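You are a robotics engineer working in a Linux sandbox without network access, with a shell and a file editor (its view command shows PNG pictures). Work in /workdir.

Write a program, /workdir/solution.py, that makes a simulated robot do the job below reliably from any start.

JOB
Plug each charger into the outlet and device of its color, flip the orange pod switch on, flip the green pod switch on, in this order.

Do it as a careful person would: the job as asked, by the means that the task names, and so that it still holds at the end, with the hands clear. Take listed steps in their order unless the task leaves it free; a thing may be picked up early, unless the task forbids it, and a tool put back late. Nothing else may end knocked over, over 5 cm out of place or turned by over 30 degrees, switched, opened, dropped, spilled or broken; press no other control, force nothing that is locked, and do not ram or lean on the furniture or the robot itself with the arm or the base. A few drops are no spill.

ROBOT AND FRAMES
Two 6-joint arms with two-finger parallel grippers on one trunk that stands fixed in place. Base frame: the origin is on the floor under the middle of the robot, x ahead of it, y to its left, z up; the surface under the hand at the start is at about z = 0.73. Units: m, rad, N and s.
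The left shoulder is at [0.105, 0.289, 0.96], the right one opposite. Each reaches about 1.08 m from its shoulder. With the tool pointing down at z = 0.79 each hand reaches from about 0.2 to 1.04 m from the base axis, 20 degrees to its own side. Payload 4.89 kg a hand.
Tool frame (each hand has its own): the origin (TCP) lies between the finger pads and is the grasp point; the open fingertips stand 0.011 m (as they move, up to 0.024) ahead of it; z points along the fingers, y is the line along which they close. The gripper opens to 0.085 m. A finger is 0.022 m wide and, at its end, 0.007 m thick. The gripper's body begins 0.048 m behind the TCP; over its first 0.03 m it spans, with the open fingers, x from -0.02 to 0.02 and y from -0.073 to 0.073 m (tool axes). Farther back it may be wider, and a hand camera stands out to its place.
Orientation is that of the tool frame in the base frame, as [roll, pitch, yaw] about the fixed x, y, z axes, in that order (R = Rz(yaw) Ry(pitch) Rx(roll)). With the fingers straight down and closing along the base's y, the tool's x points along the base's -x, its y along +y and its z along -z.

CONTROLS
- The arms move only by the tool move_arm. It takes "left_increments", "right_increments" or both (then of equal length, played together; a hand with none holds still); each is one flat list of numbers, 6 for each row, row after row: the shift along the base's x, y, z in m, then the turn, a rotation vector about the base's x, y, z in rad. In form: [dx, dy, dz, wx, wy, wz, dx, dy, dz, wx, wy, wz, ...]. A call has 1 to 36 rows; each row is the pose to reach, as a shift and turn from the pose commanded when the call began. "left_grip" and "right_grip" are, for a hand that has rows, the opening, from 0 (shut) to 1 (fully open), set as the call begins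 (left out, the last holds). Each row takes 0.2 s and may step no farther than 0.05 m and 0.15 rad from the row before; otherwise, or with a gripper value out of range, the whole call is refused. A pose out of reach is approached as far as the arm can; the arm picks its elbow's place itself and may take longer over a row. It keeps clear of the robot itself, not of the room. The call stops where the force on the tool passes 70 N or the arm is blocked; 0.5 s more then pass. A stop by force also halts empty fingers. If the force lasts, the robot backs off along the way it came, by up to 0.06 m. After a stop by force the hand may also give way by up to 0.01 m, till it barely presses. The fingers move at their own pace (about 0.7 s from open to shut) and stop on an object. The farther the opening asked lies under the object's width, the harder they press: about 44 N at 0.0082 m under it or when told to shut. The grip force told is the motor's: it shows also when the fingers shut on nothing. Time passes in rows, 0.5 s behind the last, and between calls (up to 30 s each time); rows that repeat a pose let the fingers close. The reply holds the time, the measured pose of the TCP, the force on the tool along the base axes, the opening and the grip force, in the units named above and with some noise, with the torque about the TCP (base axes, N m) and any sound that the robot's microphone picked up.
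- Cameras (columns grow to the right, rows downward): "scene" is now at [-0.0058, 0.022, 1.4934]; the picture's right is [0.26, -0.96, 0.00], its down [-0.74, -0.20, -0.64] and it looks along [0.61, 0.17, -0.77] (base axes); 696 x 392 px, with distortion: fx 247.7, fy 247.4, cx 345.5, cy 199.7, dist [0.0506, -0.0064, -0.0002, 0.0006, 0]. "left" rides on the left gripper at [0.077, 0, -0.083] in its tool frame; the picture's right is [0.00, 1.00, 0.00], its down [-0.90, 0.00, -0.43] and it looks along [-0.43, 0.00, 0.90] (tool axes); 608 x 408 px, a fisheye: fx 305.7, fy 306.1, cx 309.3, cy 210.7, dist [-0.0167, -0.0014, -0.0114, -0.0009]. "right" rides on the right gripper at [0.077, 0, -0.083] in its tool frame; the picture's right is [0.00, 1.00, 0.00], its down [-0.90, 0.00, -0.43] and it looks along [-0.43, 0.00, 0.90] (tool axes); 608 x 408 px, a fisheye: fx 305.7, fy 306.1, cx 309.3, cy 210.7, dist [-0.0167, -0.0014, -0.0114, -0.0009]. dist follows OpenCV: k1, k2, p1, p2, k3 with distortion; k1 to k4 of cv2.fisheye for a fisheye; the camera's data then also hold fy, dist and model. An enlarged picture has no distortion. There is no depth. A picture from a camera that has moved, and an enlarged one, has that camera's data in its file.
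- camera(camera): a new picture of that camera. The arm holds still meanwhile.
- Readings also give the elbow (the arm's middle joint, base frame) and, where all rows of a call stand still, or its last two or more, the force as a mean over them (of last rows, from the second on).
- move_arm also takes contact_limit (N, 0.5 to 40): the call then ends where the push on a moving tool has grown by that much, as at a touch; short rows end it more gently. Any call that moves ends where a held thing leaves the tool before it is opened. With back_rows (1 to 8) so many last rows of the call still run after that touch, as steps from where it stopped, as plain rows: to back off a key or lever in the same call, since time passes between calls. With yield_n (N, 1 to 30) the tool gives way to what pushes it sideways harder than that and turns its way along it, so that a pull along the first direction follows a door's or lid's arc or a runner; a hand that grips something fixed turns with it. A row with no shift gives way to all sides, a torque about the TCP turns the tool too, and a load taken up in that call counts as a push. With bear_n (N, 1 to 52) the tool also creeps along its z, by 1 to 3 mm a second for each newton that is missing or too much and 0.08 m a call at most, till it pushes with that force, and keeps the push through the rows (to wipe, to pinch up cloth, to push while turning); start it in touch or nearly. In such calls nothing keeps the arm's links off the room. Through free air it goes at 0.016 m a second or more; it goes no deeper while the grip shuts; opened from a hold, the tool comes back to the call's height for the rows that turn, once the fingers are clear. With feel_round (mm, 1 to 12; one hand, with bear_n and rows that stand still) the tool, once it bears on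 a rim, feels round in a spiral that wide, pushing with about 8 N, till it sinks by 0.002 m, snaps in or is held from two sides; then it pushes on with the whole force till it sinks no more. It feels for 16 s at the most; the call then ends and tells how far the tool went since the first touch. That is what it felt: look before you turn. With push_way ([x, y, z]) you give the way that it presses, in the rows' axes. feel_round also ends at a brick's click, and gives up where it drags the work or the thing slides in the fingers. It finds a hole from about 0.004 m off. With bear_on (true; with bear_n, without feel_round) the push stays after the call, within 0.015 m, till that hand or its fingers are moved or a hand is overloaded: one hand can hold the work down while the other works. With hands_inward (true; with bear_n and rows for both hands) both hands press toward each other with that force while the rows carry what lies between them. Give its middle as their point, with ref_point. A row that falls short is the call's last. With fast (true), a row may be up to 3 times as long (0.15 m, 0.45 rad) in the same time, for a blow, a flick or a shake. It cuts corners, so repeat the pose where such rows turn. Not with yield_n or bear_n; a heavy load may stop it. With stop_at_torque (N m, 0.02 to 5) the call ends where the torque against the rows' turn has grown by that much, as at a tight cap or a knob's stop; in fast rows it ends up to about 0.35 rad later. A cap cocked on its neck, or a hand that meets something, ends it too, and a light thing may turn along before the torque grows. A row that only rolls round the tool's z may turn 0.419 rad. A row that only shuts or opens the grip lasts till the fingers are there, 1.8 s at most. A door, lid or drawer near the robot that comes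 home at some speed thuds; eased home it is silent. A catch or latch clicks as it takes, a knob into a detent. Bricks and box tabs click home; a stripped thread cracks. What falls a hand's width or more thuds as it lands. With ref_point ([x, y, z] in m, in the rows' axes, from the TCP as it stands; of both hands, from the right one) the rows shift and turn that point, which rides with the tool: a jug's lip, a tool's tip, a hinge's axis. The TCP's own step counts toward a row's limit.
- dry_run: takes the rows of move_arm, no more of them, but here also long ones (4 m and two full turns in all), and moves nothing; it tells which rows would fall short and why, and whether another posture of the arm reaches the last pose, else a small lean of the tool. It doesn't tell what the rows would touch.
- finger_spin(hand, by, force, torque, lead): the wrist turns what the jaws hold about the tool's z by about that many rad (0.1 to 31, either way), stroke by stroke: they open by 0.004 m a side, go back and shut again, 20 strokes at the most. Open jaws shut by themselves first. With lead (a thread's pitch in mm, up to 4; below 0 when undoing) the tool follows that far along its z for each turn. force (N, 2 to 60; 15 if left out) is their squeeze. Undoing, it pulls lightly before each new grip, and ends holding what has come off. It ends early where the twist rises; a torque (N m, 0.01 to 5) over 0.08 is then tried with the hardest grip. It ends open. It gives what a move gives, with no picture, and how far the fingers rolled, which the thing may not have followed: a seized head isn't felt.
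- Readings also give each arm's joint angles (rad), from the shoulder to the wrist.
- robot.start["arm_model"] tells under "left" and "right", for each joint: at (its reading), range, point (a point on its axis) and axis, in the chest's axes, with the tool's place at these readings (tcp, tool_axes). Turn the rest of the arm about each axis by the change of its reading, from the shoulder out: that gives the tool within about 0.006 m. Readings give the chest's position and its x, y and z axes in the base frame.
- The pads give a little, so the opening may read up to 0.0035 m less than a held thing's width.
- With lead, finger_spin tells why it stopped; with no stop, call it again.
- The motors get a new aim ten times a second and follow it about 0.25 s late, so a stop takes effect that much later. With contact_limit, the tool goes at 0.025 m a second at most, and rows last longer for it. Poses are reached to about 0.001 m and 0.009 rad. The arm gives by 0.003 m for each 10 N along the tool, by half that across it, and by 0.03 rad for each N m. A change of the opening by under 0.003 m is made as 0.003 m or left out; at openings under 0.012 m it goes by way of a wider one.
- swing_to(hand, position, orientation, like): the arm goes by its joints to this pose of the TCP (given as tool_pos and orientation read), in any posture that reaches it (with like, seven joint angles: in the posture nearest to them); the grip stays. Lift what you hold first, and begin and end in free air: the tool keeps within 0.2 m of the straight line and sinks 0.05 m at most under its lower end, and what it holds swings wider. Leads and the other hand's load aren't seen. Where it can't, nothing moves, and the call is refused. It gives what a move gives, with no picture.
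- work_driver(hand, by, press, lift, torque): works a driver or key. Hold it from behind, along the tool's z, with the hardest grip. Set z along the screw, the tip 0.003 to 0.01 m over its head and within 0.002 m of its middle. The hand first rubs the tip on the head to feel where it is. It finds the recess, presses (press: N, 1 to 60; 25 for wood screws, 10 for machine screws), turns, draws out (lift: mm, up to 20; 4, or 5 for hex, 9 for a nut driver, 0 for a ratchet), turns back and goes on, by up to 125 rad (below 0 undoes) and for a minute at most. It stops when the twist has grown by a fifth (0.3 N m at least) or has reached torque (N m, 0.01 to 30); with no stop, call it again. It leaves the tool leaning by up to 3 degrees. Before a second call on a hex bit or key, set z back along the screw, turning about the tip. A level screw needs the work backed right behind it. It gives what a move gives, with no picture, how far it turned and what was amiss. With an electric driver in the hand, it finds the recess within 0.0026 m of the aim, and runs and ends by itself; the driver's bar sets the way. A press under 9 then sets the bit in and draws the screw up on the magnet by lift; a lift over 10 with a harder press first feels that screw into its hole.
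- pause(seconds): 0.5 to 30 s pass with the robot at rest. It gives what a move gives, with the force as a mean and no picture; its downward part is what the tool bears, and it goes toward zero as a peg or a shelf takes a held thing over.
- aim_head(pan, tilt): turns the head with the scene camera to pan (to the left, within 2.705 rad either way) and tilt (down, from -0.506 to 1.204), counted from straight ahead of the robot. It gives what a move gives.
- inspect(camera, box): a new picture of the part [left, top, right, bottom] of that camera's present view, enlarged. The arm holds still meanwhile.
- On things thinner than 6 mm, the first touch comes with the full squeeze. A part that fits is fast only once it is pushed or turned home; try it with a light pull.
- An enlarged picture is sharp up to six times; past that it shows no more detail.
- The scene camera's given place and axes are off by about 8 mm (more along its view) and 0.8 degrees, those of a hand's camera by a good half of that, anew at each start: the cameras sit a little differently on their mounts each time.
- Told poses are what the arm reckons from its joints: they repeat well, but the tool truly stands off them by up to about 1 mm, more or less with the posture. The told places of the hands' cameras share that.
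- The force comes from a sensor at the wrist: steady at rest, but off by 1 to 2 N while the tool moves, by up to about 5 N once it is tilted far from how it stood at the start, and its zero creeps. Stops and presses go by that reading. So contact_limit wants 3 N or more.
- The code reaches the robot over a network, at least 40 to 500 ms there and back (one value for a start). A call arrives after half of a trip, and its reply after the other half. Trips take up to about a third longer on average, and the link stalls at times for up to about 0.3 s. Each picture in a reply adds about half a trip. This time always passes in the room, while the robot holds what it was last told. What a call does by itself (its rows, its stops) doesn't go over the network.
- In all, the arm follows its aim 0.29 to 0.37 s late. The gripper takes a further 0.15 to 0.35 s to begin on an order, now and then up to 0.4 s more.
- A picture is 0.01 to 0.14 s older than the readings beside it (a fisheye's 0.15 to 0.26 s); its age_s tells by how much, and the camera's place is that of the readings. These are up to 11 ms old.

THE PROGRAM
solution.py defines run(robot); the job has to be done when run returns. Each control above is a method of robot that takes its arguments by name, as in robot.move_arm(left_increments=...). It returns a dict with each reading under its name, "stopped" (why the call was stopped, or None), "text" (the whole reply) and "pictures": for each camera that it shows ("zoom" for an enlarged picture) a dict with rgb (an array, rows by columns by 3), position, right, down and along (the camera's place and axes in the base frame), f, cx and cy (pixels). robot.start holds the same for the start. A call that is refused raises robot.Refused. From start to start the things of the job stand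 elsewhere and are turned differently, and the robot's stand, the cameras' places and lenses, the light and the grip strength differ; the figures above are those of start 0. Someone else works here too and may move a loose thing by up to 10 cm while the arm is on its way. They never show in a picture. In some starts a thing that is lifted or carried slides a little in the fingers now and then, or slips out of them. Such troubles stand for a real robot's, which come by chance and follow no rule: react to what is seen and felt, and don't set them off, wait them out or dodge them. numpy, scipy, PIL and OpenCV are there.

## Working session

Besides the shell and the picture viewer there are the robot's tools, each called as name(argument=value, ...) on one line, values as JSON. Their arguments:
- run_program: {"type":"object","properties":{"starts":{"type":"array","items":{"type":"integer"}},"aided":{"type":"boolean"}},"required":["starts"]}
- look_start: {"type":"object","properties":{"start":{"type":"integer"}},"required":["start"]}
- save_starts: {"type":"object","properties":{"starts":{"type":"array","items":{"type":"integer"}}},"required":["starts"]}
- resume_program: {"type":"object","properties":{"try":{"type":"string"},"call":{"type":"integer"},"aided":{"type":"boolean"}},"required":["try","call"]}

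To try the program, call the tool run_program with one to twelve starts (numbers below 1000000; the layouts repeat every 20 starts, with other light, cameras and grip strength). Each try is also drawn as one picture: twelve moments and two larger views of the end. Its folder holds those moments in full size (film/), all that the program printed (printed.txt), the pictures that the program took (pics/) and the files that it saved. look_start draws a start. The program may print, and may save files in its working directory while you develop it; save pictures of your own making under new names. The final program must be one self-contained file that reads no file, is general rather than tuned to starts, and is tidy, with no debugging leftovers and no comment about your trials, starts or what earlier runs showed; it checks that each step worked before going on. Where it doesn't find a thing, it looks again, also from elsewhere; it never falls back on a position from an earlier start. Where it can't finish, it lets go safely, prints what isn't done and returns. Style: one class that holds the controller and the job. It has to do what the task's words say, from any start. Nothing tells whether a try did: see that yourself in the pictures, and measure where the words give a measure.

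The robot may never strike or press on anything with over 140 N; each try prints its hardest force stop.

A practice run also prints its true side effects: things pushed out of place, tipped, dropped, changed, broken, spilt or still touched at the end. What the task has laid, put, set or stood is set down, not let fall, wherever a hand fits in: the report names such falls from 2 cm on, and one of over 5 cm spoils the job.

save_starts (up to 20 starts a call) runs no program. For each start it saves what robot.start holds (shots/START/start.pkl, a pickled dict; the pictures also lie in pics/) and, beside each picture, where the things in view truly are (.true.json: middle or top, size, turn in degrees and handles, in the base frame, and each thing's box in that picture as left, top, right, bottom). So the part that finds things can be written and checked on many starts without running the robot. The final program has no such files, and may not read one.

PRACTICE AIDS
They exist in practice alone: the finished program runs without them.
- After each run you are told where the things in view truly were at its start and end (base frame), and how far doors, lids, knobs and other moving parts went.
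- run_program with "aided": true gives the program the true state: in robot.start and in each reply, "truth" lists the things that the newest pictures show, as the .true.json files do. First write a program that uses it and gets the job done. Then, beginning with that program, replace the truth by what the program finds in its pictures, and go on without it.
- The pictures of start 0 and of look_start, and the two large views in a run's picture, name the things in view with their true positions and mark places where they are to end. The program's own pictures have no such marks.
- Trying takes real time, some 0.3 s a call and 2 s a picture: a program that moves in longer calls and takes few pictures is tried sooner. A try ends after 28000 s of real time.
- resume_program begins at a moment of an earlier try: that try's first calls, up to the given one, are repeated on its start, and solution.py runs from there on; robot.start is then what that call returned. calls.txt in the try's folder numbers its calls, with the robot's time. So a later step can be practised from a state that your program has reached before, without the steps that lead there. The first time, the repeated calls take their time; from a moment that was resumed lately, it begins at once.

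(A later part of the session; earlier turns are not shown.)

View /workdir/v/a.png

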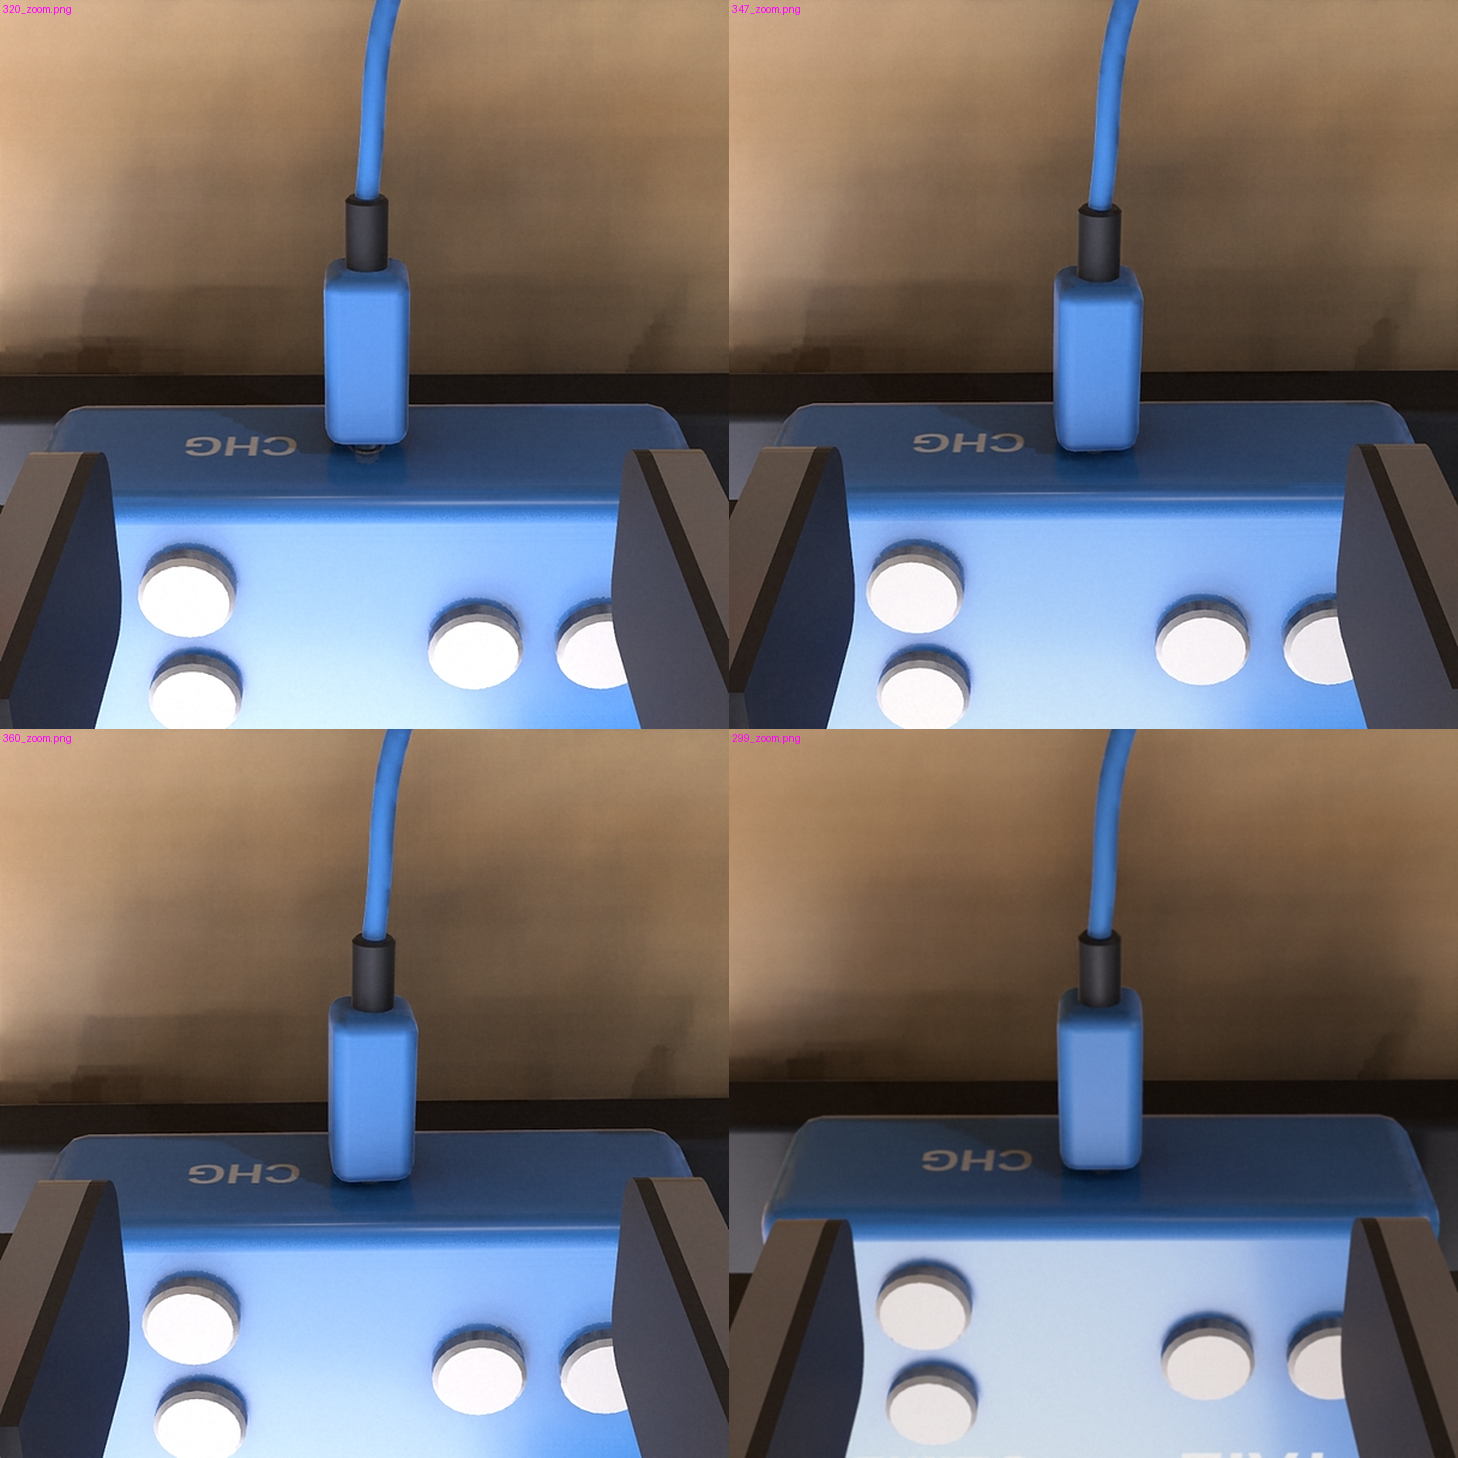

